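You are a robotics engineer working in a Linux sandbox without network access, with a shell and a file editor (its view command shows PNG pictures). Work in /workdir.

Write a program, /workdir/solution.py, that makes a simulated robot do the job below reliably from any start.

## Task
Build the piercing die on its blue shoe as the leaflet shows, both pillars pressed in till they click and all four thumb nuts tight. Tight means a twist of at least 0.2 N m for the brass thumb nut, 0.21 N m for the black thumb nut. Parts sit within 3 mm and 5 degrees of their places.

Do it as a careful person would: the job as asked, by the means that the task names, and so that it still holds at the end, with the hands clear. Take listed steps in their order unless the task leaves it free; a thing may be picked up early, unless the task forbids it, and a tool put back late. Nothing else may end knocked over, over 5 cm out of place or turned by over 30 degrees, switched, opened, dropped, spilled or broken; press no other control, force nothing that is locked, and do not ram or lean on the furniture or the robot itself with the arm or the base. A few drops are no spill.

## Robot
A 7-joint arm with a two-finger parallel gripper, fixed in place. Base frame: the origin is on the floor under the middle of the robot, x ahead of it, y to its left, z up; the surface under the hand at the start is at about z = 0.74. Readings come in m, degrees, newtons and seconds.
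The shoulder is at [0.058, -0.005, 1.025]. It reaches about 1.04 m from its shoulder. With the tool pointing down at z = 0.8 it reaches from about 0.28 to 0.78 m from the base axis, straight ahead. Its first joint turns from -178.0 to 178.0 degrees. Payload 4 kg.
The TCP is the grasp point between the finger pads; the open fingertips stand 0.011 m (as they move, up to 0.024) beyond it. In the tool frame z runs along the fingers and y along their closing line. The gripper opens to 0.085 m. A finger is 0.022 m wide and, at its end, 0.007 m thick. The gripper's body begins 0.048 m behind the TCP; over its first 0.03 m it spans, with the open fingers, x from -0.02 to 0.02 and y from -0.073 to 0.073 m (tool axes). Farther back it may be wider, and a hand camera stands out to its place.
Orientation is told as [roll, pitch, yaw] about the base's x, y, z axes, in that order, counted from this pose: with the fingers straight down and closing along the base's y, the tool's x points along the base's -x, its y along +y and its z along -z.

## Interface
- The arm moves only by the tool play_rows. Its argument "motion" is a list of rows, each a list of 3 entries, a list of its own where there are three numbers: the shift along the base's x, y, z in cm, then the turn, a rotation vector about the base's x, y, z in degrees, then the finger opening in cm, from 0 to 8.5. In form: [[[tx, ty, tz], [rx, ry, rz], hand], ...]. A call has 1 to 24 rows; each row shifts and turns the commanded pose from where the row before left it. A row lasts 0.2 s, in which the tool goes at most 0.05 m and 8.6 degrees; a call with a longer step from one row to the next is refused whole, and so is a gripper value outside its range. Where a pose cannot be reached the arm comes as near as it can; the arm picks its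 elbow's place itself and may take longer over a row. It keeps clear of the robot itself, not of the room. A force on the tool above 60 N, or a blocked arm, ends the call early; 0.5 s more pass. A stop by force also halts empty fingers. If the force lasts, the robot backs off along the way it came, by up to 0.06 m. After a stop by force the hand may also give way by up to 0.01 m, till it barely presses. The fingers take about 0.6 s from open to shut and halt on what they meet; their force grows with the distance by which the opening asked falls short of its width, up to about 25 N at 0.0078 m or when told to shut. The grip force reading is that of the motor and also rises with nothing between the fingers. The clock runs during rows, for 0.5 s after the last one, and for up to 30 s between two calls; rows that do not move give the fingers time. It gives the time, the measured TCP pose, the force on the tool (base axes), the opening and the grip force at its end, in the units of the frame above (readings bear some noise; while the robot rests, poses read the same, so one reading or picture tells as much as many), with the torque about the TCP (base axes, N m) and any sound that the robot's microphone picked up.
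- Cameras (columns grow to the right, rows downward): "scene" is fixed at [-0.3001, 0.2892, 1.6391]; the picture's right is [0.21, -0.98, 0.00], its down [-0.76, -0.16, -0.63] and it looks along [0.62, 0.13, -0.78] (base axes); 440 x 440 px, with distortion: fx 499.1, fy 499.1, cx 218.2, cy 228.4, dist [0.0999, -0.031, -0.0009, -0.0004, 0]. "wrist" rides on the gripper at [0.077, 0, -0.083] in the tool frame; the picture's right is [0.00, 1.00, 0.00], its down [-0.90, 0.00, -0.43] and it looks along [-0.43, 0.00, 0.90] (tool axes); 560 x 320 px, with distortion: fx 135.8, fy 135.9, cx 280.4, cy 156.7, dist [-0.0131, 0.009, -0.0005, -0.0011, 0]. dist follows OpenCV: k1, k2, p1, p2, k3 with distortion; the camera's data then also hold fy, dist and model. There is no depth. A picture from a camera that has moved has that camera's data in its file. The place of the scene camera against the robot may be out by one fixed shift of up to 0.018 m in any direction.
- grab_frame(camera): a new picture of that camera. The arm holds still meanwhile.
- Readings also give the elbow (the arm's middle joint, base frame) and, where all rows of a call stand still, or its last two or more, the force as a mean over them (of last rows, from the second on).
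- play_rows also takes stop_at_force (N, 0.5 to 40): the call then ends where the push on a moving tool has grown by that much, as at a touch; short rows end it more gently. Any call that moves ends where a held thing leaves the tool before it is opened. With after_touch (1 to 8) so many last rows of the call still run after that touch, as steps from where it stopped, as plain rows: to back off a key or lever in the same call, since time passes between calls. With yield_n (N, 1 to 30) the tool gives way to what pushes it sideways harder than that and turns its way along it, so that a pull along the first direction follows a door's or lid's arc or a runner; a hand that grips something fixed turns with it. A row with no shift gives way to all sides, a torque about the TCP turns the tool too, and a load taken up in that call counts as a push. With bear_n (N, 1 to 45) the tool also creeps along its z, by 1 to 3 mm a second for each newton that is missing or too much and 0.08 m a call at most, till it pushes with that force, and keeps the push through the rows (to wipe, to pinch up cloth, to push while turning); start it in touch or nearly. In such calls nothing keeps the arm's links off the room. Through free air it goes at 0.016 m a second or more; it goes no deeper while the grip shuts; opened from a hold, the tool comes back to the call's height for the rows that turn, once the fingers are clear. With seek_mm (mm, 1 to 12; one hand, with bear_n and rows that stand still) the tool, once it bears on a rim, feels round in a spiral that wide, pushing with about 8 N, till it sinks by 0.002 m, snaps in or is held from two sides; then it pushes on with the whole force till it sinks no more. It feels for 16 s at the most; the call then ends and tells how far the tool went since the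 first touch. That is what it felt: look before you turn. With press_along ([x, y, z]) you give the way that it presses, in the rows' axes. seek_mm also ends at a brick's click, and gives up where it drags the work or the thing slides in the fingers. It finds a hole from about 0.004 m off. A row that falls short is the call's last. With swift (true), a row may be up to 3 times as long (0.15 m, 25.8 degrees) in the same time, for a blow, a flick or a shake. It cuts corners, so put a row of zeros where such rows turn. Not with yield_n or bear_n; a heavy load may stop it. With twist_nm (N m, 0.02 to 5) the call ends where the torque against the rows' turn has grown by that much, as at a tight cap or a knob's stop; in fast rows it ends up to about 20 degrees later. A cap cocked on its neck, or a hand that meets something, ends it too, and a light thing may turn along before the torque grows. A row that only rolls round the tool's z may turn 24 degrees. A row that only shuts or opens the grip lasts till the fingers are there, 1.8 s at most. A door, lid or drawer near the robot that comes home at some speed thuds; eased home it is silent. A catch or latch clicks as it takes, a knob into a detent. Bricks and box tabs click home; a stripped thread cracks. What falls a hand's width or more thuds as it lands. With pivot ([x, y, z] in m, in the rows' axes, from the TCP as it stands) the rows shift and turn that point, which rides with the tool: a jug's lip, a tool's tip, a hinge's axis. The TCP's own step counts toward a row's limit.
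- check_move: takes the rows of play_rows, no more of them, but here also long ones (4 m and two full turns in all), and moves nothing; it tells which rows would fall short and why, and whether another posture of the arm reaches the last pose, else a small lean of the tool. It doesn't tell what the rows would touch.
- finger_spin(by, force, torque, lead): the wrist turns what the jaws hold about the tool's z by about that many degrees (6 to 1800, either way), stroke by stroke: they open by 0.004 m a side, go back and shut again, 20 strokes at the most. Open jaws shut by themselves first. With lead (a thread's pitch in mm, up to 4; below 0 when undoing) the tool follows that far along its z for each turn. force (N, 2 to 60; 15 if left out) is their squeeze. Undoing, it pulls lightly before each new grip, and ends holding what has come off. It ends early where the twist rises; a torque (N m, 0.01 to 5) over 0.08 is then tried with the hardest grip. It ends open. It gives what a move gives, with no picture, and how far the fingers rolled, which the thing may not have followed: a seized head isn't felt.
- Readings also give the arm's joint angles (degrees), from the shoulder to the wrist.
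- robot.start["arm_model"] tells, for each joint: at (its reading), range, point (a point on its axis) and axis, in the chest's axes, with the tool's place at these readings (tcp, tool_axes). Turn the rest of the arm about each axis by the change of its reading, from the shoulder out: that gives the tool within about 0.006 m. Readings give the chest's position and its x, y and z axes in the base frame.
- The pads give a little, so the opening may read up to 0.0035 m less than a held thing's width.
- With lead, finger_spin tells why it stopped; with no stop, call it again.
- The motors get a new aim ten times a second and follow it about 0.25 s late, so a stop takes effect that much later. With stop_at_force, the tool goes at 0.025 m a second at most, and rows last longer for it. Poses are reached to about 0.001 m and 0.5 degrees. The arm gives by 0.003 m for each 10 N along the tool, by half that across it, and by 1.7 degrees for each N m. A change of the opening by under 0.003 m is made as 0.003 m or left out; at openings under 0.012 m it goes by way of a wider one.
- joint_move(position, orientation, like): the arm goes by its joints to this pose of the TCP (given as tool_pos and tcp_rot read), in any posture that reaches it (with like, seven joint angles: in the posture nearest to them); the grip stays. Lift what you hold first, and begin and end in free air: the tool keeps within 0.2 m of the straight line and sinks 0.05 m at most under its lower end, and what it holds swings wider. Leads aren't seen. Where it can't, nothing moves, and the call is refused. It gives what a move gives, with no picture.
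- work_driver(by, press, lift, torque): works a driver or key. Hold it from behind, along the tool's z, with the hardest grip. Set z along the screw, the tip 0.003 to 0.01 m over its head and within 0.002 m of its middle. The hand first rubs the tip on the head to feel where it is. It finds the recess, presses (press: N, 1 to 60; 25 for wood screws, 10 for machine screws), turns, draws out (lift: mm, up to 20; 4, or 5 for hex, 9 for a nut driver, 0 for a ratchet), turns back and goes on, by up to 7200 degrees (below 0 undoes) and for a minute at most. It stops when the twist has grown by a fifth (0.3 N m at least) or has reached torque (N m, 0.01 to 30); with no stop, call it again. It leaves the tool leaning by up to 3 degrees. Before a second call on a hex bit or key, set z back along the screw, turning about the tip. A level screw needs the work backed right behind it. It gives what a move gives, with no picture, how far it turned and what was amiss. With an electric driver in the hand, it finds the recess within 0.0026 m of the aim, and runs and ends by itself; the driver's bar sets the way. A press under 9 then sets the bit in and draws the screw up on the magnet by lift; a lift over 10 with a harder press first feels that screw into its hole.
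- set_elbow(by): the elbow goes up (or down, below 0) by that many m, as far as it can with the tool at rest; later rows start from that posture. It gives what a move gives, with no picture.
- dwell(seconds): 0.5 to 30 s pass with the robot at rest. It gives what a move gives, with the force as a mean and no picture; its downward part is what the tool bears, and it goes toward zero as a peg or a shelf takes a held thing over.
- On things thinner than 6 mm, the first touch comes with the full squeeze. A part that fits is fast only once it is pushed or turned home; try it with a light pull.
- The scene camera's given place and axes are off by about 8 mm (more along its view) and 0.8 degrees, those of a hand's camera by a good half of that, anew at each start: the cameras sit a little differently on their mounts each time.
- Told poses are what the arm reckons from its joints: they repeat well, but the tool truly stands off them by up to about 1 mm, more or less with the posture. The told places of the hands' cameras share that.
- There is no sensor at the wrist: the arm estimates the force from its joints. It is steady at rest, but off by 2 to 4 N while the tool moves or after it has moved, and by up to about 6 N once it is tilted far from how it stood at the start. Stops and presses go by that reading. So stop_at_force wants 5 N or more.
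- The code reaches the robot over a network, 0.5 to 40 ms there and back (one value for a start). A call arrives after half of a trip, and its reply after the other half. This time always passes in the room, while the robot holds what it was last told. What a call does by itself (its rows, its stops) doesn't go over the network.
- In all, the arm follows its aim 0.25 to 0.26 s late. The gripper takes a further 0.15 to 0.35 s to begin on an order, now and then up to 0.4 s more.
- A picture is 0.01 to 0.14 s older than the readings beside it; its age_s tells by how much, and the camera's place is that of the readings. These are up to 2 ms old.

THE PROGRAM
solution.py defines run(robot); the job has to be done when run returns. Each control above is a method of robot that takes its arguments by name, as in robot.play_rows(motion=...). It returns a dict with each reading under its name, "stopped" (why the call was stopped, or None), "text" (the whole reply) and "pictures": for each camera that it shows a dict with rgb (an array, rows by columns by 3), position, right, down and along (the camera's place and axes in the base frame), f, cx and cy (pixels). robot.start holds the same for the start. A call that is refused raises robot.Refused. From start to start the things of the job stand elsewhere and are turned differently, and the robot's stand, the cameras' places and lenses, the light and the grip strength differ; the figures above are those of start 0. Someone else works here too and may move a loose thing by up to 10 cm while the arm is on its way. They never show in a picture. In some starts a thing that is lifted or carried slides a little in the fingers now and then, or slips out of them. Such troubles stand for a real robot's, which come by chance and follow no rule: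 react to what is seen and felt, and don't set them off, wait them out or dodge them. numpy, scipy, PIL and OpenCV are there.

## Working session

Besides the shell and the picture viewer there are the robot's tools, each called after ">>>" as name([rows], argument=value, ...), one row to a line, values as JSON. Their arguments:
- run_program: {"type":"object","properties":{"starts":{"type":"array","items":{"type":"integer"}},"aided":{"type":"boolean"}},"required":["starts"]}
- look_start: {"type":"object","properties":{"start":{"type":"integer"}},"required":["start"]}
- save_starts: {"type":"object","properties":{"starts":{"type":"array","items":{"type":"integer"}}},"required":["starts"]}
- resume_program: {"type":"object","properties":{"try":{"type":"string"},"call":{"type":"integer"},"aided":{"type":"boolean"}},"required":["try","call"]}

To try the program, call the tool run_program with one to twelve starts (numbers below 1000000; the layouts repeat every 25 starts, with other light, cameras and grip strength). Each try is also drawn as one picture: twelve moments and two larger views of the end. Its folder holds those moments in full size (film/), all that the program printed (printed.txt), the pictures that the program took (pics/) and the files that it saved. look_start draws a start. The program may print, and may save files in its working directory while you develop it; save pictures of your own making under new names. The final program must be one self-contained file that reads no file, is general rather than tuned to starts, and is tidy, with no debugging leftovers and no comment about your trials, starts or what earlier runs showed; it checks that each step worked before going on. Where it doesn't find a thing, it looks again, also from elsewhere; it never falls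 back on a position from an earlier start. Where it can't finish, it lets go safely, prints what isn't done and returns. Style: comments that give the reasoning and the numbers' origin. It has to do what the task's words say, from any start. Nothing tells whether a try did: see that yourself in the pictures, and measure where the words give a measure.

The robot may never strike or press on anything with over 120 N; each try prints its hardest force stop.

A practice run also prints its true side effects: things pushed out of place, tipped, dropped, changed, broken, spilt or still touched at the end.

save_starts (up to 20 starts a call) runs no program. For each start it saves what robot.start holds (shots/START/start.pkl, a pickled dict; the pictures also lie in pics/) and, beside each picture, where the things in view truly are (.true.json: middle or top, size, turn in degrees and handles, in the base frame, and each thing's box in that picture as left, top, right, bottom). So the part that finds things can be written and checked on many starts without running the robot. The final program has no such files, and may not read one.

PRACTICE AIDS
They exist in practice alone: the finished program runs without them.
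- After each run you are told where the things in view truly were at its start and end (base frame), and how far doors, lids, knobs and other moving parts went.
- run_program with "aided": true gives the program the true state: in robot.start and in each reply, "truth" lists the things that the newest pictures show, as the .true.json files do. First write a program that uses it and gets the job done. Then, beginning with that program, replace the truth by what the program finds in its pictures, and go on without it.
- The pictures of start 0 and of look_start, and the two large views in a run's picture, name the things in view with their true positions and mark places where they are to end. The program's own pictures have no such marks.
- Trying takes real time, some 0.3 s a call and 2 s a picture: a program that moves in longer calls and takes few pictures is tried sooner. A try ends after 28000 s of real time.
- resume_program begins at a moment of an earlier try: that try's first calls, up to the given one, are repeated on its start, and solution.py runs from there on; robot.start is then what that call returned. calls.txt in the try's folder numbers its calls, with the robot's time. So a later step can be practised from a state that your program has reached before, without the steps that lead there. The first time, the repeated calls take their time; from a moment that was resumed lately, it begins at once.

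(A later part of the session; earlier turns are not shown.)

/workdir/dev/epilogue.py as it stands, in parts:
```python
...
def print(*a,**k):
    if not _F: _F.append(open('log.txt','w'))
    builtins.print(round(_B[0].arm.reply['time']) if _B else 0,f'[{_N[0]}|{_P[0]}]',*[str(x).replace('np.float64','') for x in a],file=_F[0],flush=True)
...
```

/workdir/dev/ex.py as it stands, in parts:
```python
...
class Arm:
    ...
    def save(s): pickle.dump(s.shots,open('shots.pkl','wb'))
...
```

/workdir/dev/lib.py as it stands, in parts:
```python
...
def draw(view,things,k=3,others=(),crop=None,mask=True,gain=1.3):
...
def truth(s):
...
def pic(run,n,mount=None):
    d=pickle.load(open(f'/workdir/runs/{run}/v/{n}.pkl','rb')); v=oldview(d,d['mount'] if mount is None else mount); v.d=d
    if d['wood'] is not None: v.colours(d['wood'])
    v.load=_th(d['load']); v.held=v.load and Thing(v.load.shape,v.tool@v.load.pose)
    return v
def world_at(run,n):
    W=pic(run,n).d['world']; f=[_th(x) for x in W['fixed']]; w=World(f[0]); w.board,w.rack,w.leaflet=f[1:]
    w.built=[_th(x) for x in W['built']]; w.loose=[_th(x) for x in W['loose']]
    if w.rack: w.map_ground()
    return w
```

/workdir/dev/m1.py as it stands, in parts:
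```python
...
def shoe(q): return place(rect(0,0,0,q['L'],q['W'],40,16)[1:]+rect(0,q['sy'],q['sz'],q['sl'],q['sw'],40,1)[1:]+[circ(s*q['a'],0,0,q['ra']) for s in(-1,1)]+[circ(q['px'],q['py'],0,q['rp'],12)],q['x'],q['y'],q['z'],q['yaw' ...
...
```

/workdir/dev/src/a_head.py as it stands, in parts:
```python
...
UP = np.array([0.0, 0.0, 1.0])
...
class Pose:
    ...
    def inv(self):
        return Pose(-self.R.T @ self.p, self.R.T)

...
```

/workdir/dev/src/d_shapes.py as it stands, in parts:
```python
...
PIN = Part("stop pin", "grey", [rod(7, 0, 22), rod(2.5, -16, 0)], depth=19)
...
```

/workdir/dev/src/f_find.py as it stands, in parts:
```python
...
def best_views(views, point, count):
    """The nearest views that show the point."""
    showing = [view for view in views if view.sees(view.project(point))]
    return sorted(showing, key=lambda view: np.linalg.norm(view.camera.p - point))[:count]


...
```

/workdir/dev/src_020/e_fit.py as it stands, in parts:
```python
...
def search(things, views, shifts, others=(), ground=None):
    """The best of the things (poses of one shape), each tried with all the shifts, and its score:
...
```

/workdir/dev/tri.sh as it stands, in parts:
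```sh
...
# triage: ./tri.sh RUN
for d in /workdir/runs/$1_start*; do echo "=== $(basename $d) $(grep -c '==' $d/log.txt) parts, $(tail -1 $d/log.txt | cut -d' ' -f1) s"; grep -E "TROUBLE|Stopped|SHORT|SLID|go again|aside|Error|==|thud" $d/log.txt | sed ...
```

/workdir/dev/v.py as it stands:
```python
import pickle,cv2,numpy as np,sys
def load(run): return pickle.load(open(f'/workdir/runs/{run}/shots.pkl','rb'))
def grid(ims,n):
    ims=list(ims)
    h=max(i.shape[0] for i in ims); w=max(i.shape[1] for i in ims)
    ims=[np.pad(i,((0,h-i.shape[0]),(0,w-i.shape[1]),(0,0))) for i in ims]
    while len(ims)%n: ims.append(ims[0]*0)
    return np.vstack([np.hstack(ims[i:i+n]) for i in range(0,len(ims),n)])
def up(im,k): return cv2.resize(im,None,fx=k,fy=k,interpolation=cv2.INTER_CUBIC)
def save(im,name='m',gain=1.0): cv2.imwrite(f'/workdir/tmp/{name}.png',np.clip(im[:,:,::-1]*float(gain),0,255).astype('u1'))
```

View /workdir/tmp/m.png

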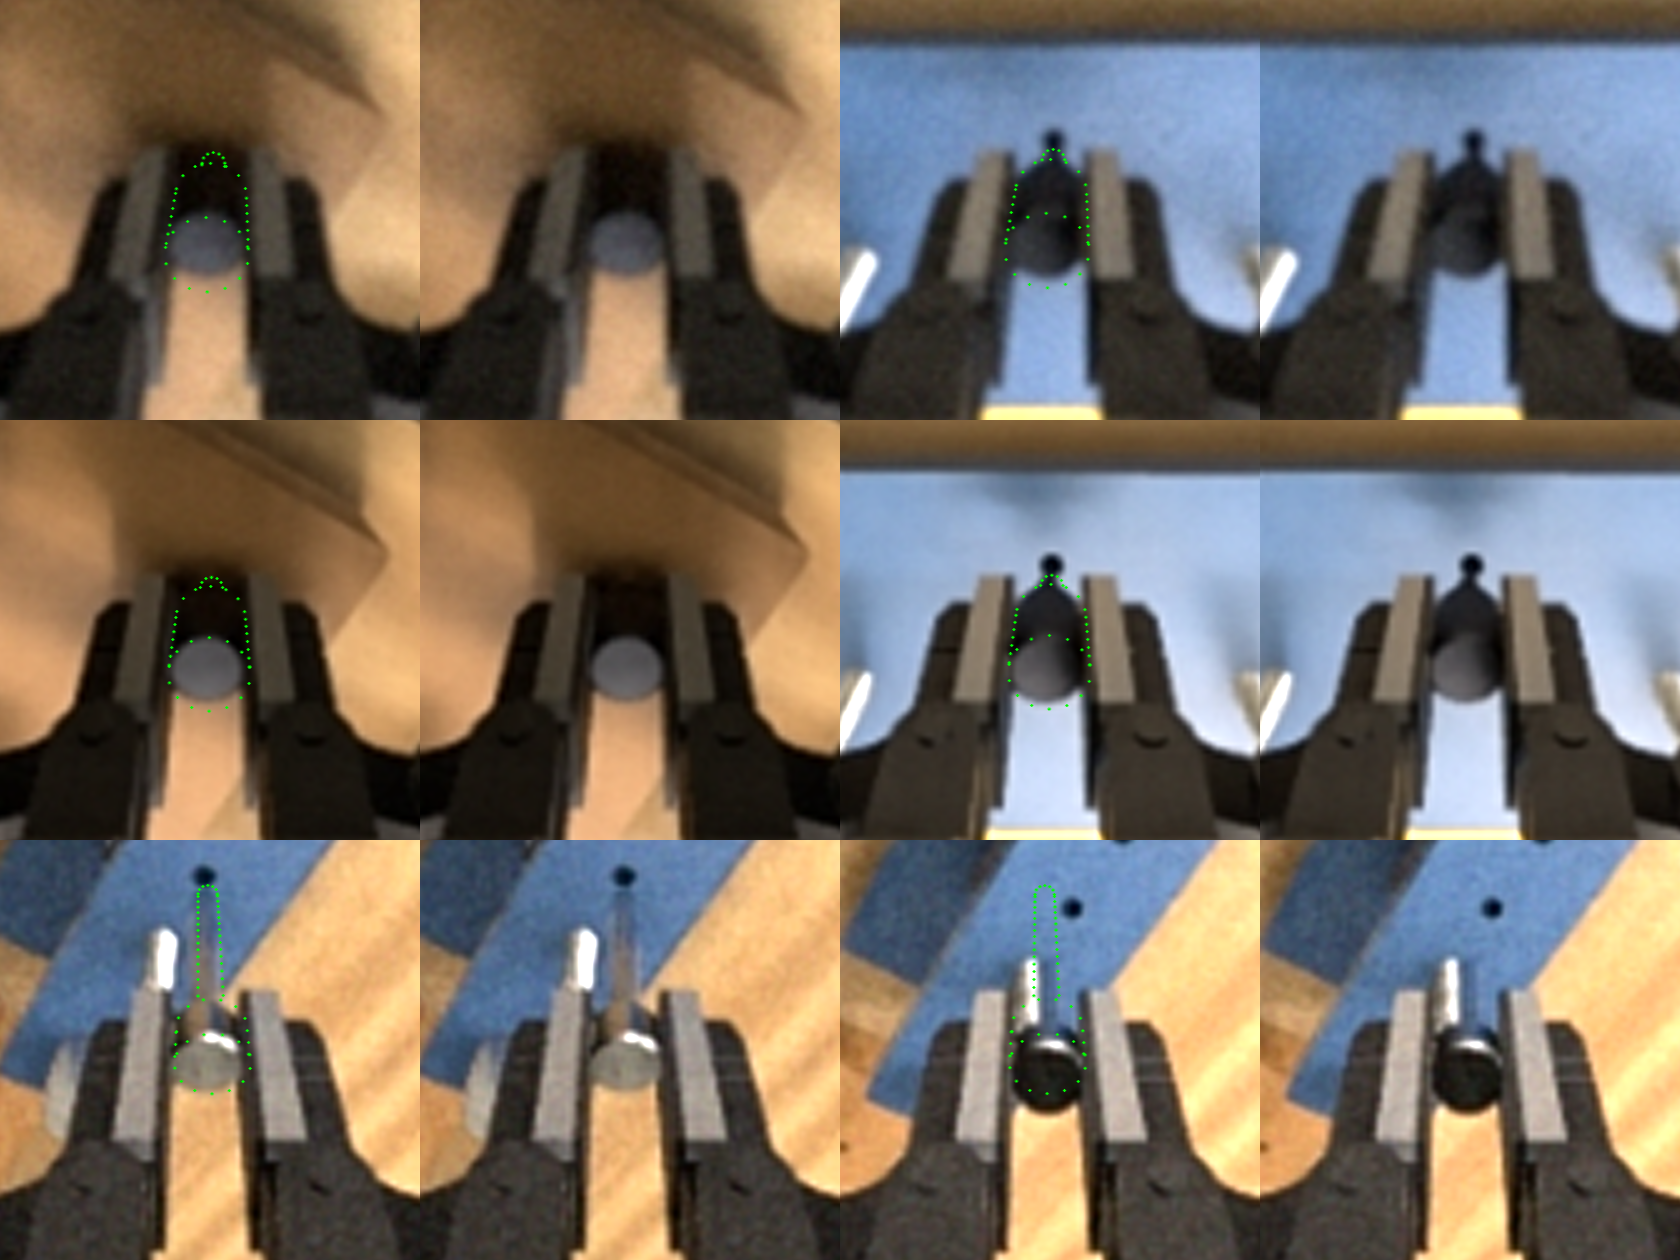

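```bash
cd /workdir/dev; python3 - <<'E'
from lib import *
for s in (0,3,7,12):
    print(s,[ (t['size']) for t in truth(s) if t['name']=='stop pin'])
ims=[]
for r,ns in (('024_start12',(19,20)),('024_start7',(22,23)),('024_start3',(16,17)),('024_start9',(19,20))):
    for n in ns:
        v=pic(r,n); w=world_at(r,n); t=v.held or [t for t in w.loose if t.shape is PIN][0]
        print(r,n,(v.tool.inv()(t.pose(UP*.022))*1000).round(1), (t.pose(UP*.022)*1000).round(1), v.focal, v.mount.round(4))
        a=draw(v,[t],8,crop=(t.pose(UP*.015),20),mask=False,gain=1.8).copy(); ims.append(a)
save(grid(ims,4))
E
```

```text
0 [[0.014, 0.014, 0.038]]
3 [[0.014, 0.014, 0.038]]
7 [[0.014, 0.014, 0.038]]
12 [[0.014, 0.014, 0.038]]
024_start12 19 [-8.6  0.3 65.5] [336.4 647.8 803.7] [134.66607531 134.76607531] [ 4.9000e-03 -8.0000e-04 -4.0000e-04  1.4000e-03  1.7000e-03  2.9000e-03
 -1.1339e+00 -5.7010e-01 -2.5394e+00]
024_start12 20 [ 1.7 -0.   5.5] [336.7 647.  803.7] [134.66607531 134.76607531] [ 4.9000e-03 -8.0000e-04 -4.0000e-04  1.4000e-03  1.7000e-03  2.9000e-03
 -1.1339e+00 -5.7010e-01 -2.5394e+00]
024_start7 22 [-8.8  0.4 64.4] [334.3 647.6 803.3] [135.22513278 135.32513278] [ 1.4000e-03 -4.0000e-04 -3.4000e-03  1.8000e-03 -6.1000e-03 -4.8000e-03
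 -5.7490e-01 -1.9750e-01 -1.5863e+00]
024_start7 23 [ 1.5 -0.   5.2] [334.5 647.4 803.3] [135.22513278 135.32513278] [ 1.4000e-03 -4.0000e-04 -3.4000e-03  1.8000e-03 -6.1000e-03 -4.8000e-03
 -5.7490e-01 -1.9750e-01 -1.5863e+00]
024_start3 16 [-0.3  0.3 65.8] [594.3 120.7 803.4] [134.78765838 134.88765838] [-1.2000e-03 -9.0000e-04  5.3000e-03  5.7000e-03  6.0000e-04 -3.2000e-03
 -1.0123e+00 -3.3520e-01 -1.8930e+00]
024_start3 17 [-0.1  0.   4.7] [594.5 120.6 803.4] [134.78765838 134.88765838] [-1.2000e-03 -9.0000e-04  5.3000e-03  5.7000e-03  6.0000e-04 -3.2000e-03
 -1.0123e+00 -3.3520e-01 -1.8930e+00]
024_start9 19 [-0.1 -0.3 66.7] [595.2  70.5 803.3] [134.3010887 134.4010887] [ 1.6000e-03 -5.3000e-03 -4.6000e-03  3.3000e-03 -7.8000e-03 -8.2000e-03
 -1.4989e+00 -6.0840e-01 -2.4187e+00]
024_start9 20 [ 0.3 -0.   5.5] [595.   70.1 803.3] [134.3010887 134.4010887] [ 1.6000e-03 -5.3000e-03 -4.6000e-03  3.3000e-03 -7.8000e-03 -8.2000e-03
 -1.4989e+00 -6.0840e-01 -2.4187e+00]
```

View /workdir/tmp/m.png

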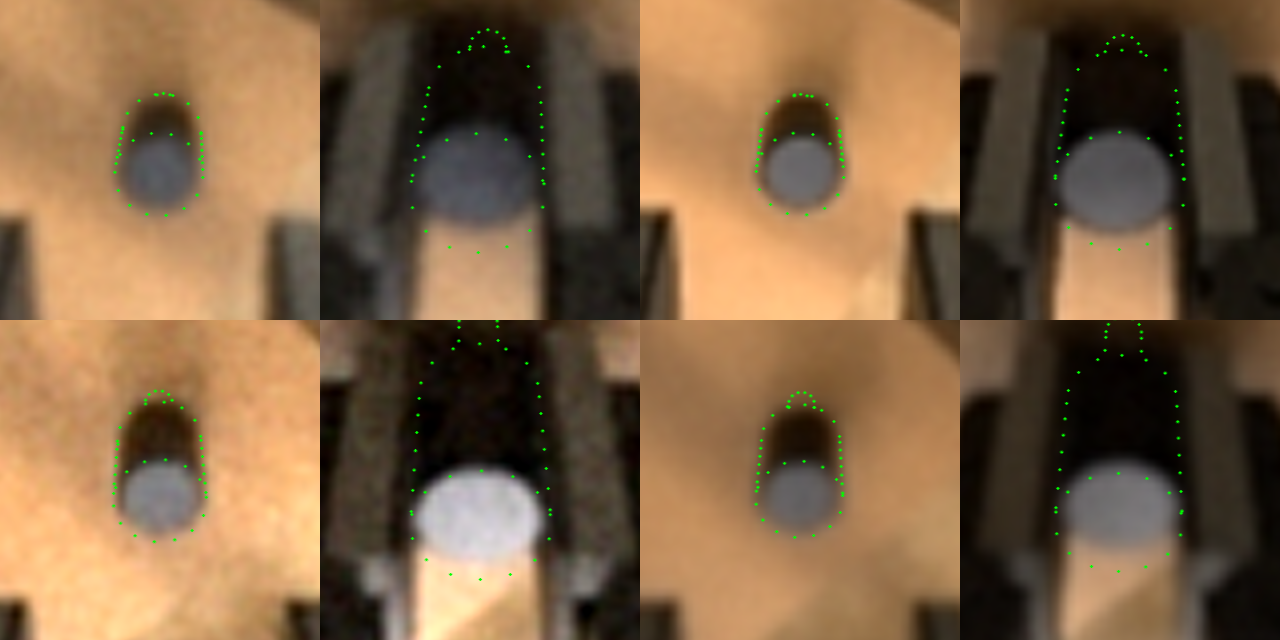

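```bash
cd /workdir/dev; cat > t18.py <<'E'
"""first insertions per part: t18.py RUN regex"""
from lib import *
import re
for d in sorted(glob.glob(f'/workdir/runs/{sys.argv[1]}_start*')):
    L=open(d+'/log.txt').read().split('\n'); r=os.path.basename(d)
    for i,l in enumerate(L):
        m=re.match(r'\d+ \[\d+\|(\d+)\] slide (.*)',l)
        if not m or 'SLID' in l: continue
        n=int(m[1])-1; v=pic(r,n)
        if not re.search(sys.argv[2],v.held.shape.name): continue
        out=[]
        for k in L[i+1:i+9]:
            w=k.split(' ',3)
            if len(w)<4: break
            if w[2] in('slide','seated','TROUBLE'): break
            if w[2] in('down','seek'):
                x=re.findall(r'-?\d+\.\d*',w[3])[:3]; off=np.array([float(x[1]),float(x[2]),0])@v.tool.R
                out.append(f'{w[2][0]}{x[0]}'+(f'({off[0]:.1f},{off[1]:.1f})' if w[2]=='seek' or abs(off).max()>.6 else ''))
        g0=[k for k in L[:i] if ' gauge ' in k][-1]; f=lambda k:re.findall(r'-?\d+\.\d*',k.split('gauge')[1])
        print(r[9:],n,v.held.shape.name.split()[-1],'g',f(g0)[:2],f(L[i+1])[:2],' '.join(out))
E
python3 t18.py 024 'pin|punch$' | tr -d "'"; python3 t18.py 024 'button' | tr -d "'"
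```

```text
0 21 pin g [0.5, -0.] [-0.3, 0.1] d0.9
0 98 punch g [0.9, -0.2] [-0.1, 0.1] d0.6
0 102 punch g [0.8, 0.] [0.3, 0.] d0.7
1 18 pin g [0.5, 0.1] [-0.7, -0.1] d15.6 s-0.1(-1.8,0.6)
11 18 pin g [0.8, 0.] [-0.6, -0.5] d0.8
11 75 punch g [0.5, -0.4] [0.5, 0.4] d0.7
11 79 punch g [0.5, -0.3] [-0.6, -0.3] d0.6
11 83 punch g [0., -0.4] [0.6, 0.6] d0.6(0.7,-0.0)
2 24 pin g [0.3, 0.1] [-0.1, -0.1] d0.2
2 81 punch g [0.7, 0.4] [-0., -0.8] d55.5 s53.1(0.6,-0.7) s49.7(6.0,-5.6)
2 90 punch g [0.4, 0.1] [0.7, 0.1] d56.3 s53.4(0.5,1.5) s1.4(1.4,2.8)
3 19 pin g [-2.6, 0.1] [0.3, -0.2] d16.6 s16.4(0.6,0.1) s9.2(-4.8,-0.2)
3 20 pin g [0.3, -0.2] [0.1, -0.1] d17.0 s16.8(0.1,0.2) s9.4(-4.9,-0.1)
3 87 punch g [0.7, 0.] [0.1, -0.3] d0.4
3 103 punch g [1.2, 0.2] [-0.7, -0.1] d13.4 s13.0(-0.3,0.1) s12.8(4.7,-0.9)
4 21 pin g [0.1, -0.1] [-0.2, 0.1] d0.4
4 77 punch g [0.5, 0.3] [0.6, -0.9] d7.8 s2.1(1.5,0.8)
4 81 punch g [0.8, 0.5] [-0.2, -0.5] d0.9
5 21 pin g [0.3, -0.1] [-0.2, -0.1] d0.6
6 24 pin g [-0.2, -0.1] [-0.1, -0.2] d0.8
6 81 punch g [0.4, 0.1] [-0.4, -0.3] d0.2(0.8,0.1)
6 85 punch g [0.7, -0.1] [-0.7, -0.3] d0.1
6 89 punch g [0.4, 0.1] [-0.1, -0.] d1.2
8 27 pin g [1.1, 0.] [-0.4, 0.4] d1.1
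8 154 punch g [0.7, 0.4] [0., -0.4] d0.3
8 176 punch g [0.4, -0.1] [0.6, -0.] d1.1
0 33 button g [0.8, -0.] [0.2, -0.2] d9.5
0 37 button g [0.8, 0.2] [-0., -0.3] d9.1
1 36 button g [0.7, -0.3] [-0.2, -0.1] d10.7(-1.3,0.8)
11 26 button g [0.9, 0.2] [0.4, -0.8] d8.6
11 30 button g [0.8, -0.3] [-0.4, -0.2] d9.6
11 34 button g [0.8, 0.2] [-0.4, -0.7] d9.5
2 32 button g [-0.1, 0.1] [0.2, 0.1] d9.8
2 36 button g [0.2, -0.3] [-0.4, -0.1] d9.8
2 40 button g [0.3, -0.2] [0.1, 0.2] d9.6
3 43 button g [0.4, 0.1] [0.4, 0.4] d10.0
3 47 button g [0.6, 0.4] [-0.5, -0.3] d10.0
3 51 button g [0.9, -0.1] [-0.2, 0.6] d9.4
4 29 button g [-0., 0.2] [0.5, 0.2] d9.2
4 37 button g [0.9, 0.] [-0.2, -0.2] d9.3
5 29 button g [0.2, 0.3] [1., 0.2] d9.3
6 32 button g [0.3, -0.1] [0.4, 0.4] d10.2(0.7,0.0)
6 36 button g [0.6, 0.] [0., -0.1] d9.0
6 40 button g [0.5, 0.] [0.5, 0.3] d10.0
8 64 button g [0., 0.3] [-1.3, -0.3] d9.6
8 101 button g [1.3, 0.] [0.1, 0.] d9.9
8 110 button g [0.1, -0.] [0.5, -0.1] d9.4
9 29 button g [0.4, -0.1] [0.6, -0.3] d14.7 s9.1(2.8,0.5)
9 33 button g [1., -0.3] [0.2, 0.2] d9.4
9 37 button g [0.3, -0.5] [1., -0.1] d9.8
```

```bash
cd /workdir/runs; S(){ awk "/== $2 /{f=1} /== $3 /{f=0} f" 024_start$1/log.txt | grep -vE " (gauge|aim|again|stroke) " | sed 's/stopped in row/row/; s/; the commanded.*//; s/joints.*//' | cut -c1-125 | head -${4:-30}; echo; }; S 4 13 14; S 5 3 4 12; S 5 4 5 22; S 5 5 6 8; awk "/== 6 /{f=1} /== 7 /{f=0} f" 024_start5/log.txt | grep -vE " (gauge|aim|again) " | cut -c1-150; S 5 8 99 24;  S 9 9 99 20
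```

```text
809 [415|71] == 13 piercing punch -26.0
809 [415|71] plan piercing punch 0.0 0.1 lean 0 0 wrist -3 -48
815 [418|72] take [ 0.6 -0.3  0. ] 
821 [421|72] grip 0.0128 [-0.1 -0.4 -0.9]
828 [425|74] slide 0.4 0.32 [-8.2  0.   2.2] 15 SLID
834 [429|74] down 52.5 [ 0.4 -0.4] [-1. -0.  1.]
846 [430|74] seek 1.7 [-3.  -0.8] row 3: it sank and bears again, or is held from two sides
850 [434|75] seated 0.55 [-0.5  0.5  1. ] 0.0

215 [111|31] == 3 die button 0.0
215 [111|31] plan die button 0.0 0.1 lean 0 0 wrist -5 0
224 [114|32] take [-0.6  0.3  0. ] 
230 [117|32] grip 0.0156 [ 0.1  0.1 -0.3]
230 [119|33]    < play_rows None row 7: the held thing left the tool
231 [119|33] TROUBLE it slipped out of the fingers
269 [140|41] plan die button 0.0 0.1 lean 0 0 wrist -35 0
278 [143|42] take [-0.1 -0.5  0. ] 
284 [146|42] grip 0.0156 [ 0.   0.3 -0.8]
293 [151|44] slide 0.53 0.4 [-1.6  0.   5.4] 30 SLID
299 [155|44] down 8.9 [0.8 0.2] [ 0.  0. -1.]
302 [159|45] seated 0.42 [-0.5  0.   7. ] 0.0

313 [165|45] == 4 die button 26.0
313 [165|45] aside die button 1.2 2.9 lean 24 46 wrist 34 -43 tilt 24
323 [168|46] take [0.3 1.6 0. ] 
329 [171|46] grip 0.0161 [-0.1 -0.2 -0.5]
356 [187|50] study die button -> ('die button', (0.61), array([283.3, -70.3, -14. ]), (0.0), -8)
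356 [187|50] plan die button 0.0 0.1 lean 0 0 wrist -6 -42
361 [190|51] take [ 0.1 -0.   0. ] 
367 [193|51] grip 0.0161 [-0.2  0.2 -0.3]
367 [195|52]    < play_rows None row 6: the held thing left the tool
368 [195|52] TROUBLE it slipped out of the fingers
404 [216|60] plan die button 0.0 0.1 lean 0 0 wrist 17 -42
410 [219|61] take [ 0.1 -0.6  0. ] 
416 [222|61] grip 0.0161 [-0.3  0.  -0.1]
416 [224|62]    < play_rows None row 8: the held thing left the tool
418 [224|62] TROUBLE it slipped out of the fingers
454 [245|70] plan die button 0.0 0.1 lean 0 0 wrist -28 -42
460 [248|71] take [-0.1  0.   0. ] 
466 [251|71] grip 0.0161 [ 0.1  0.  -0.7]
473 [255|73] slide 0.44 0.36 [-1.5  0.   3.9] 9 SLID
478 [259|73] down 12.2 [0.6 0.3] [-1. -0.  6.]
482 [260|73] seek 5.7 [-1.3  1.4] row 3: it sank and bears again, or is held from two sides
485 [264|74] seated 0.5 [ 0.5 -0.5 -1. ] 0.0

494 [269|74] == 5 stripper plate 0.0
494 [269|74] plan stripper plate 0.0 0.3 lean 0 0 wrist 52 -72
502 [273|75] take [0.1 0.3 0. ] 
508 [276|75] grip 0.0361 [ 0.4 -0.3 -0.3]
511 [279|76]    < play_rows None row 4: the held thing left the tool
512 [279|76] TROUBLE the arm was held up (row 4: the held thing left the tool
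530 [290|79] shoe [0.2 0.  0. ] 0.0 0.48
530 [290|79] seated 0.25 [ 0.5 -0.5 -1. ] 7.2

592 [326|91] == 6 brass thumb nut -50.0
592 [326|91] plan brass thumb nut 0.0 0.4 lean 0 0 wrist -2 129
598 [329|92] take [0.1 0.8 0. ] joints [-38.  59. -25.  52.  22.  72. -12.]
604 [332|92] grip 0.0255 [0.  0.6 0.1]
612 [337|94] slide 0.56 0.56 [-1. -0.  2.] 0 
617 [340|94] nut down 6.8 [ 0.4 -0.2] [ 1. -2.  0.] [ 0.0019 -0.      0.0262]
627 [343|94] first stroke 6.2 [-1. -1.  0.]
628 [344|94] nudge [0.  0.1 0. ] True [ 4. -6. -1.]
644 [350|94] stroke 5.2 141 281 0 0.0 [ 3. -1. -0.] [  -2.   35.   12.  101.  -10.   45. -131.] 0.0248 42.7
658 [355|94] stroke 4.2 140 280 0 -0.01 [ 2. -1. -1.] [  -2.   35.   12.  101.  -10.   45. -131.] 0.0255 42.2
672 [360|94] stroke 3.2 140 280 0 0.02 [ 1. -2.  1.] [  -3.   35.   11.  101.   -9.   45. -132.] 0.026 42.6
684 [365|94] stroke 2.3 140 280 0 0.03 [ 1. -2.  0.] [  -3.   35.   11.  101.   -9.   45. -132.] 0.026 42.3
698 [370|94] stroke 1.3 140 280 0 -0.04 [ 1. -3. -1.] [  -2.   35.   12.  101.   -9.   45. -131.] 0.0248 42.6
711 [375|94] stroke 0.3 140 280 0 -0.04 [ 3. -2. -0.] [  -3.   35.   11.  101.   -9.   45. -132.] 0.0248 43.2
719 [379|94] TROUBLE it is not on its stud
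742 [390|97] shoe [-0.2  0.1  0. ] 0.1 0.5
742 [390|97] seated 0.67 [ 0.  0. -1.] 0.0
757 [397|97] stroke -0.5 0 140 0 0.06 [4. 0. 0.] [  -2.   36.   12.  101.  -10.   44. -130.] 0.0248 42.8
767 [402|97] stroke -0.6 140 46 1 0.02 [ 1. -1.  1.] [-41.  47. -51. 100.  44.  55.  57.] 0.0253 42.5
770 [406|97] stroke -0.6 94 0 2 -0.22 [ 0. -1.  0.] [-41.  47. -51. 100.  43.  55.  57.] 0.0248 42.5
774 [410|97] stroke -0.6 93 1 3 -0.05 [ 1.  0. -0.] [-41.  46. -50. 100.  43.  55.  56.] 0.0248 42.5
776 [411|97] pinch 0.33
779 [415|98] seated 0.72 [ 0.  -0.5 -1. ] 0.0
789 [420|98] touched -0.4
1038 [537|110] == 8 guide pillar -100.0
1038 [537|110] plan guide pillar 0.0 0.0 lean 0 0 wrist 0 3
1043 [540|111] take [-0.9 -0.3  0. ] 
1049 [543|111] grip 0.0189 [ 0.2  0.2 -0.9]
1056 [547|113] slide 0.44 0.45 [ 0. -0.  0.] 0 
1063 [552|113] down 1.6 [0.4 0.1] [ 0. -0. -2.]
1063 [553|113]    < play_rows snap row 17: the force on the tool changed by as much as was asked
1070 [554|113] press -0.7 True [ 1.  0. -0.]
1074 [558|114] seated 0.47 [ 0.  0. -1.] 0.0
1074 [558|114] == 9 guide pillar 100.0
1074 [558|114] plan guide pillar 0.0 0.0 lean 0 0 wrist -6 -4
1078 [561|115] take [-0.5 -0.3  0. ] 
1084 [564|115] grip 0.0189 [ 0.1 -0.4  0.4]
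1094 [569|117] slide 0.39 0.39 [ 0. -0.  2.] 0 
1101 [574|117] down 1.5 [-0.1 -0.2] [-0. -1. -2.]
1101 [575|117]    < play_rows snap row 18: the force on the tool changed by as much as was asked
1109 [576|117] press -0.0 True [-2.  1.  3.]
1113 [580|118] seated 0.41 [ 0.5 -0.5  5. ] 0.0
1115 [583|118]    < play_rows None row 2: the held thing left the tool
1116 [583|118] TROUBLE the arm was held up (row 2: the held thing left the tool
1132 [594|121] shoe [-0.1  0.   0. ] 0.1 0.45
1132 [594|121] seated 0.39 [-0.5 -0.5  1. ] 0.0
1137 [597|121]    < play_rows pop None
1145 [599|121] touched 4.2

750 [369|60] == 9 guide pillar 100.0
750 [369|60] plan guide pillar 0.0 0.0 lean 0 0 wrist -6 -4
756 [372|61] take [-0.2 -0.8  0. ] 
762 [375|61] grip 0.0185 [ 0.   0.1 -0.7]
771 [380|63] slide 0.4 0.41 [1. 0. 1.] 0 
778 [385|63] down 1.8 [ 0.8 -0.2] [ 1.  1. -3.]
778 [386|63]    < play_rows snap None
783 [386|63] press -6.1 True [-4.  1. 20.]
786 [390|64] seated 0.38 [ 0.5  0.5 -1. ] 0.0
789 [393|64]    < play_rows pop None
797 [396|64] touched -16.4
797 [396|64] TROUBLE it is not home
814 [407|67] shoe [0.5 0.  0. ] 0.1 0.42
814 [407|67] seated 0.41 [ 0.5 -0.5  4. ] 0.0
826 [412|67] touched 3.3
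831 [413|67] pressed -3.2 True
832 [414|67] TROUBLE the arm was held up
850 [425|70] shoe [ 0.5 -0.   0. ] 0.1 0.41
850 [425|70] seated 0.2 [-0.5  0.5 -1. ] 0.0
903 [447|81] study guide pillar -> ('guide pillar', (0.35), array([ 87. , -36.7,  11.7]), (93.8), 249)
```

```bash
cd /workdir/runs; sed -n 372,381p 024_start5/calls.txt | cut -c1-260; S(){ awk "/== $2 /{f=1} /== $3 /{f=0} f" 024_start$1/log.txt | grep -vE " (gauge|aim|again) " | sed 's/stopped in row/row/; s/; the commanded.*//; s/joints.*//' | cut -c1-125 | head -${4:-30}; echo; }; S 4 14 16;  S 5 7 8 40 | tail -22; ls 024_start5
```

```text
372 703.5 s play_rows
373 704.4 s play_rows
374 705.5 s play_rows
375 710.8 s play_rows
376 711.9 s play_rows
377 717.0 s play_rows
378 717.9 s play_rows
379 719.2 s play_rows
380 719.9 s play_rows
381 721.5 s play_rows
850 [434|75] == 14 piercing punch 0.0
850 [434|75] plan piercing punch 0.0 0.1 lean 0 0 wrist 3 -45
855 [437|76] take [ 0.4 -0.2  0. ] 
861 [440|76] grip 0.0128 [-0.1  0.3 -1.2]
868 [444|78] slide 0.36 0.33 [-2.4 -0.   5. ] 3 
877 [449|78] down 7.8 [ 0.2 -0.4] [ 1. -1.  0.]
883 [450|78] seek 2.1 [ 0.1 -1.7] row 3: it sank and bears again, or is held from two sides
886 [454|79] seated 0.57 [-0.5 -0.5  0. ] 0.0
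886 [454|79] == 15 piercing punch 26.0
886 [454|79] plan piercing punch 0.0 0.1 lean 0 0 wrist 5 -42
891 [457|80] take [ 0.5 -0.4  0. ] 
897 [460|80] grip 0.0128 [-0.3  0.3 -0.1]
906 [465|82] slide 0.38 0.33 [ 1.5 -0.   2.9] 3 
915 [470|82] down 0.9 [-0.5 -0.3] [-0. -1.  2.]
918 [474|83] seated 0.58 [0.5 0.5 4. ] 0.0
928 [479|83] touched 0.1

858 [454|106] slide 0.61 0.59 [-1.  -0.   1.9] 6 
863 [457|106] nut down 7.1 [0.5 0.4] [ 1. -1.  0.] [0.0015 0.0001 0.0251]
873 [460|106] first stroke 6.5 [ 0. -1.  1.]
874 [461|106] nudge [0.  0.1 0. ] True [ 4. -8. -1.]
889 [467|106] stroke 5.5 140 280 0 0.06 [-0. -4.  0.] [  -5.   39.   26.   96.  -21.   50. -121.] 0.0248 42.9
903 [472|106] stroke 4.5 140 280 0 -0.03 [ 1. -2. -0.] [  -6.   39.   25.   96.  -20.   50. -122.] 0.0248 43.3
916 [477|106] stroke 3.5 140 280 0 -0.06 [-0. -3.  1.] [  -6.   39.   25.   96.  -20.   50. -122.] 0.0255 42.8
929 [482|106] stroke 2.6 140 280 0 -0.09 [-1. -3.  0.] [  -5.   39.   26.   96.  -21.   50. -122.] 0.026 42.9
943 [487|106] stroke 1.6 140 280 0 0.07 [-2. -3.  0.] [  -5.   39.   26.   96.  -21.   50. -121.] 0.026 43.3
956 [492|106] stroke 0.6 140 280 0 -0.02 [-2. -4. -1.] [  -5.   39.   26.   96.  -20.   50. -122.] 0.0248 43.0
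963 [496|106]    < play_rows None row 1: the held thing left the tool
965 [496|106] TROUBLE it is not on its stud
987 [507|109] shoe [-0.1  0.2  0. ] 0.1 0.48
987 [507|109] seated 0.62 [0.5 0.  0. ] 0.0
1005 [514|109] stroke -0.5 0 140 0 -0.03 [0. 0. 1.] [  -4.   40.   29.   96.  -24.   51. -118.] 0.0248 43.0
1016 [519|109] stroke -0.7 140 62 1 -0.33 [-0. -1.  0.] [-40.  42. -29.  94.  25.  50.  58.] 0.0248 43.1
1020 [523|109] stroke -0.7 78 2 2 -0.24 [-1. -2.  1.] [-39.  42. -28.  94.  24.  51.  57.] 0.0248 42.6
1024 [527|109] stroke -0.7 76 2 3 -0.15 [-0. -1. -0.] [-39.  42. -28.  94.  24.  50.  56.] 0.0248 42.4
1025 [528|109] pinch 0.2
1029 [532|110] seated 0.71 [ 0.   0.5 -1. ] 0.0
1038 [537|110] touched -0.5

calls.txt
film
film.png
log.txt
pics
printed.txt
solution.py
v
w
```

```bash
cd /workdir; cat > solution.py <<'E'
import cv2, numpy as np
def run(robot):
    s=robot.start; print(s['tool_pos'],s['width'])
    z=[[0,0,0],[0,0,0]]
    p=robot.grab_frame(camera='wrist')['pictures']['wrist']; cv2.imwrite('a.png',p['rgb'][...,::-1])
    r=robot.play_rows(motion=[z+[0]]); print(r['text'][:400])
    p=robot.grab_frame(camera='wrist')['pictures']['wrist']; cv2.imwrite('b.png',p['rgb'][...,::-1])
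    r=robot.play_rows(motion=[z+[0]]*3); print(r['width'],r['tool_pos'])
E
cd dev; python3 - <<'E'
from lib import *
ims=[]
for n in (74,78,82):
    v=pic('024_start4',n); w=world_at('024_start4',n)
    ims.append(draw(v,[],3,crop=(w.shoe.pose((0,0,.08)),80),mask=False,gain=1.2).copy())
save(grid(ims,3))
E
```

```text
(no output)
```

>>> resume_program(try="024_start5", call=378)

```text
start 5: the program ran to its end; ended at 720 s after 4 calls; force stops 0; side effects: die nut0 is still touched; picture: runs/025_start5/film.png
truly, at the start (base frame, m): die spring middle [0.571, -0.398, 0.779], turned -76.0 degrees; die spring middle [0.367, -0.294, 0.779], turned -71.0 degrees; die block middle [0.408, 0.087, 0.76], turned -2.0 degrees; stripper plate middle [0.369, 0.2, 0.758], turned -91.0 degrees; punch holder middle [0.348, -0.14, 0.775], turned 87.0 degrees; shank plate middle [0.35, -0.405, 0.779], turned -90.0 degrees; stop pin middle [0.595, 0.07, 0.785], turned -90.0 degrees; die button middle [0.464, -0.372, 0.76], turned -126.0 degrees; piercing punch middle [0.525, 0.21, 0.785], turned -90.0 degrees; die button middle [0.586, -0.446, 0.76], turned 126.0 degrees; piercing punch middle [0.525, 0.15, 0.785], turned -90.0 degrees; die button middle [0.667, -0.372, 0.748], turned 87.0 degrees; piercing punch middle [0.525, 0.09, 0.785], turned -90.0 degrees; guide pillar middle [0.595, 0.205, 0.825], turned -90.0 degrees; guide pillar middle [0.595, 0.135, 0.825], turned -90.0 degrees; brass thumb nut middle [0.629, -0.31, 0.759], turned -112.0 degrees
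truly, at the end (base frame, m): die spring middle [0.571, -0.398, 0.779], turned -76.0 degrees; die spring middle [0.367, -0.294, 0.779], turned -71.0 degrees; die block middle [0.515, -0.129, 0.782], turned -90.0 degrees; stripper plate middle [0.515, -0.13, 0.796], turned -90.0 degrees; punch holder middle [0.348, -0.14, 0.775], turned 87.0 degrees; shank plate middle [0.35, -0.405, 0.779], turned -90.0 degrees; piercing punch middle [0.525, 0.21, 0.785], turned -90.0 degrees; piercing punch middle [0.525, 0.15, 0.785], turned -90.0 degrees; piercing punch middle [0.525, 0.09, 0.785], turned -90.0 degrees; guide pillar middle [0.595, 0.205, 0.825], turned -90.0 degrees; guide pillar middle [0.595, 0.135, 0.825], turned -90.0 degrees; brass thumb nut middle [0.515, -0.08, 0.811], turned -123.0 degrees; brass thumb nut middle [0.66, -0.462, 0.751], turned 35.0 degrees; black thumb nut middle [0.54, -0.463, 0.759], turned 15.0 degrees; black thumb nut middle [0.628, -0.256, 0.759], turned 13.0 degrees; die shoe middle [0.515, -0.13, 0.781], turned -90.0 degrees
[0.5136, -0.0799, 0.8383] 0.032
time: 719.0
tool_pos: [0.5145, -0.0796, 0.8411]
tcp_rot: [0.3, 0.0, -49.3]
wrist_force: [-0.1, 0.4, 5.2]
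mean force: [-0.23, -0.25, 2.84]
torque: [-0.07, 0.17, 0.01]
width: 0.0
grip_force: 34.7
joint angles: [-45.8, 51.5, -62.0, 99.1, 51.2, 62.3, 97.1]
elbow: [0.2809, -0.2398, 1.2911]
joints allow a turn about the tool's z of: [360.0, -90.0]
chest position: [-0.0001, -0.0001, 1.0248]
chest axes: [
0.0 [0.5145, -0.0796, 0.8411]
```

View /workdir/tmp/m.png

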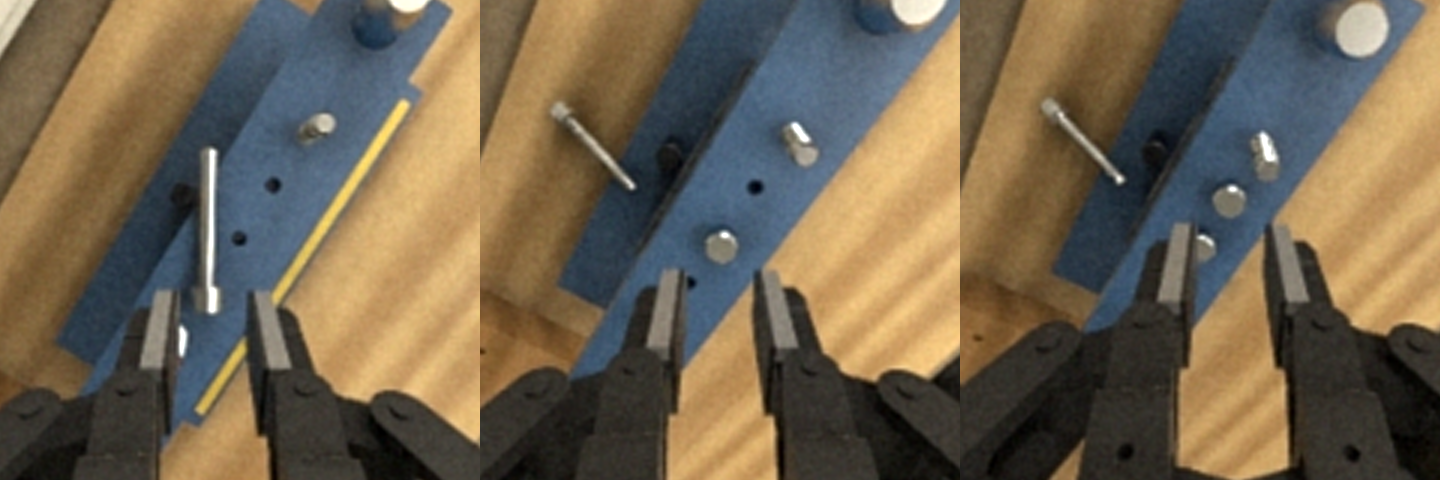

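```bash
cd /workdir; cat > solution.py <<'E'
def run(robot):
    def go(rows,**k):
        r=robot.play_rows(motion=rows,**k); return r
    z=[[0,0,0],[0,0,0],8.5]
    def t(name,rows,n,**k):
        a=go([z]*3)
        for i in range(n): r=go(rows(i),**k)
        b=go([z]*3)
        print(name,[round((y-x)*1000,1) for x,y in zip(a['tool_pos'],b['tool_pos'])],[round(y-x,1) for x,y in zip(a['tcp_rot'],b['tcp_rot'])])
    t('tiny 5.4',lambda i:[[[0,0,-0.0045],[0,0,0.04],8.5]]*24,5)
    t('roll 5.4',lambda i:[[[0,0,-0.0045],[0,0,2*(-1)**i],8.5]]*20,6)
    t('twist 5.4',lambda i:[[[0,0,-0.0045],[0,0,2*(-1)**i],8.5]]*20,6,twist_nm=2)
    t('roll13 5.4',lambda i:[[[0,0,-0.0045],[0,0,13*(-1)**i],8.5]]*10,12)
    t('roll13 big 24',lambda i:[[[0,0,-0.06],[0,0,13*(-1)**i],8.5]]*10,4)
E
```

```text
(no output)
```

>>> run_program(starts=[3], aided=true)

```text
start 3: the program ran to its end; ended at 132 s after 43 calls; force stops 0; side effects: none; picture: runs/026_start3/film.png
truly, at the start (base frame, m): die spring middle [0.501, -0.261, 0.779], turned -37.0 degrees; die spring middle [0.609, -0.225, 0.779], turned 43.0 degrees; die block middle [0.347, 0.221, 0.76], turned -164.0 degrees; stripper plate middle [0.329, 0.131, 0.758], turned -4.0 degrees; punch holder middle [0.355, -0.08, 0.775], turned -90.0 degrees; shank plate middle [0.35, -0.355, 0.779], turned -90.0 degrees; stop pin middle [0.595, 0.12, 0.785], turned -90.0 degrees; die button middle [0.611, -0.087, 0.76], turned 102.0 degrees; piercing punch middle [0.525, 0.26, 0.785], turned -90.0 degrees; die button middle [0.648, -0.163, 0.76], turned 127.0 degrees; piercing punch middle [0.525, 0.2, 0.785], turned -90.0 degrees; die button middle [0.352, -0.227, 0.76], turned -72.0 degrees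; piercing punch middle [0.525, 0.14, 0.785], turned -90.0 degrees; guide pillar middle [0.595, 0.255, 0.825], turned -90.0 degrees; guide pillar middle [0.595, 0.185, 0.825], turned -90.0 degrees; brass thumb nut middle [0.305, -0.243, 0.759], turned 9.0 degrees
truly, at the end (base frame, m): die spring middle [0.501, -0.261, 0.779], turned -37.0 degrees; die spring middle [0.609, -0.225, 0.779], turned 43.0 degrees; die block middle [0.347, 0.221, 0.76], turned -164.0 degrees; stripper plate middle [0.329, 0.131, 0.758], turned -4.0 degrees; punch holder middle [0.355, -0.08, 0.775], turned -90.0 degrees; shank plate middle [0.35, -0.355, 0.779], turned -90.0 degrees; stop pin middle [0.595, 0.12, 0.785], turned -90.0 degrees; die button middle [0.611, -0.087, 0.76], turned 102.0 degrees; piercing punch middle [0.525, 0.26, 0.785], turned -90.0 degrees; die button middle [0.648, -0.163, 0.76], turned 127.0 degrees; piercing punch middle [0.525, 0.2, 0.785], turned -90.0 degrees; die button middle [0.352, -0.227, 0.76], turned -72.0 degrees; piercing punch middle [0.525, 0.14, 0.785], turned -90.0 degrees; guide pillar middle [0.595, 0.255, 0.825], turned -90.0 degrees; guide pillar middle [0.595, 0.185, 0.825], turned -90.0 degrees; brass thumb nut middle [0.305, -0.243, 0.759], turned 9.0 degrees
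tiny 5.4 [0.0, 0.1, 0.1] [0.0, 0.0, 4.5]
roll 5.4 [-0.1, 0.3, -0.4] [-0.1, 0.0, 0.5]
twist 5.4 [0.3, 0.3, 0.3] [0.0, 0.1, -0.1]
roll13 5.4 [-2.0, 0.0, -1.0] [0.1, -0.4, -59.0]
roll13 big 24 [-0.2, -0.1, -24.4] [-0.1, 0.1, 0.0]
```

```bash
cd /workdir; cd dev; python3 - <<'E'
from lib import *
ims=[]
for r,ns,p in (('024_start0',range(136,146),(0.191,0.376,0.757)),('024_start8',range(185,200),(0.478,-0.237,0.757)),('024_start7',range(29,37),(0.438,0.474,0.781)),('024_start12',range(26,34),(0.441,0.468,0.781)),('024_start9',range(70,78),(0.474,-0.215,0.784)),('024_start2',range(95,103),(0.605,0.505,0.745)),('024_start3',range(109,120),(0.665,-0.148,0.745))):
    vs=[]
    for n in ns:
        try: v=pic(r,n); v.n=n; vs.append(v)
        except Exception: pass
    for v in best_views(vs,np.array(p),3):
        a=draw(v,[],3,crop=(np.array(p),42),mask=False,gain=1.2).copy(); cv2.putText(a,f'{r[9:]}:{v.n}',(3,16),0,.55,(255,255,0),2); ims.append(a)
save(grid(ims,6))
E
```

```text
(no output)
```

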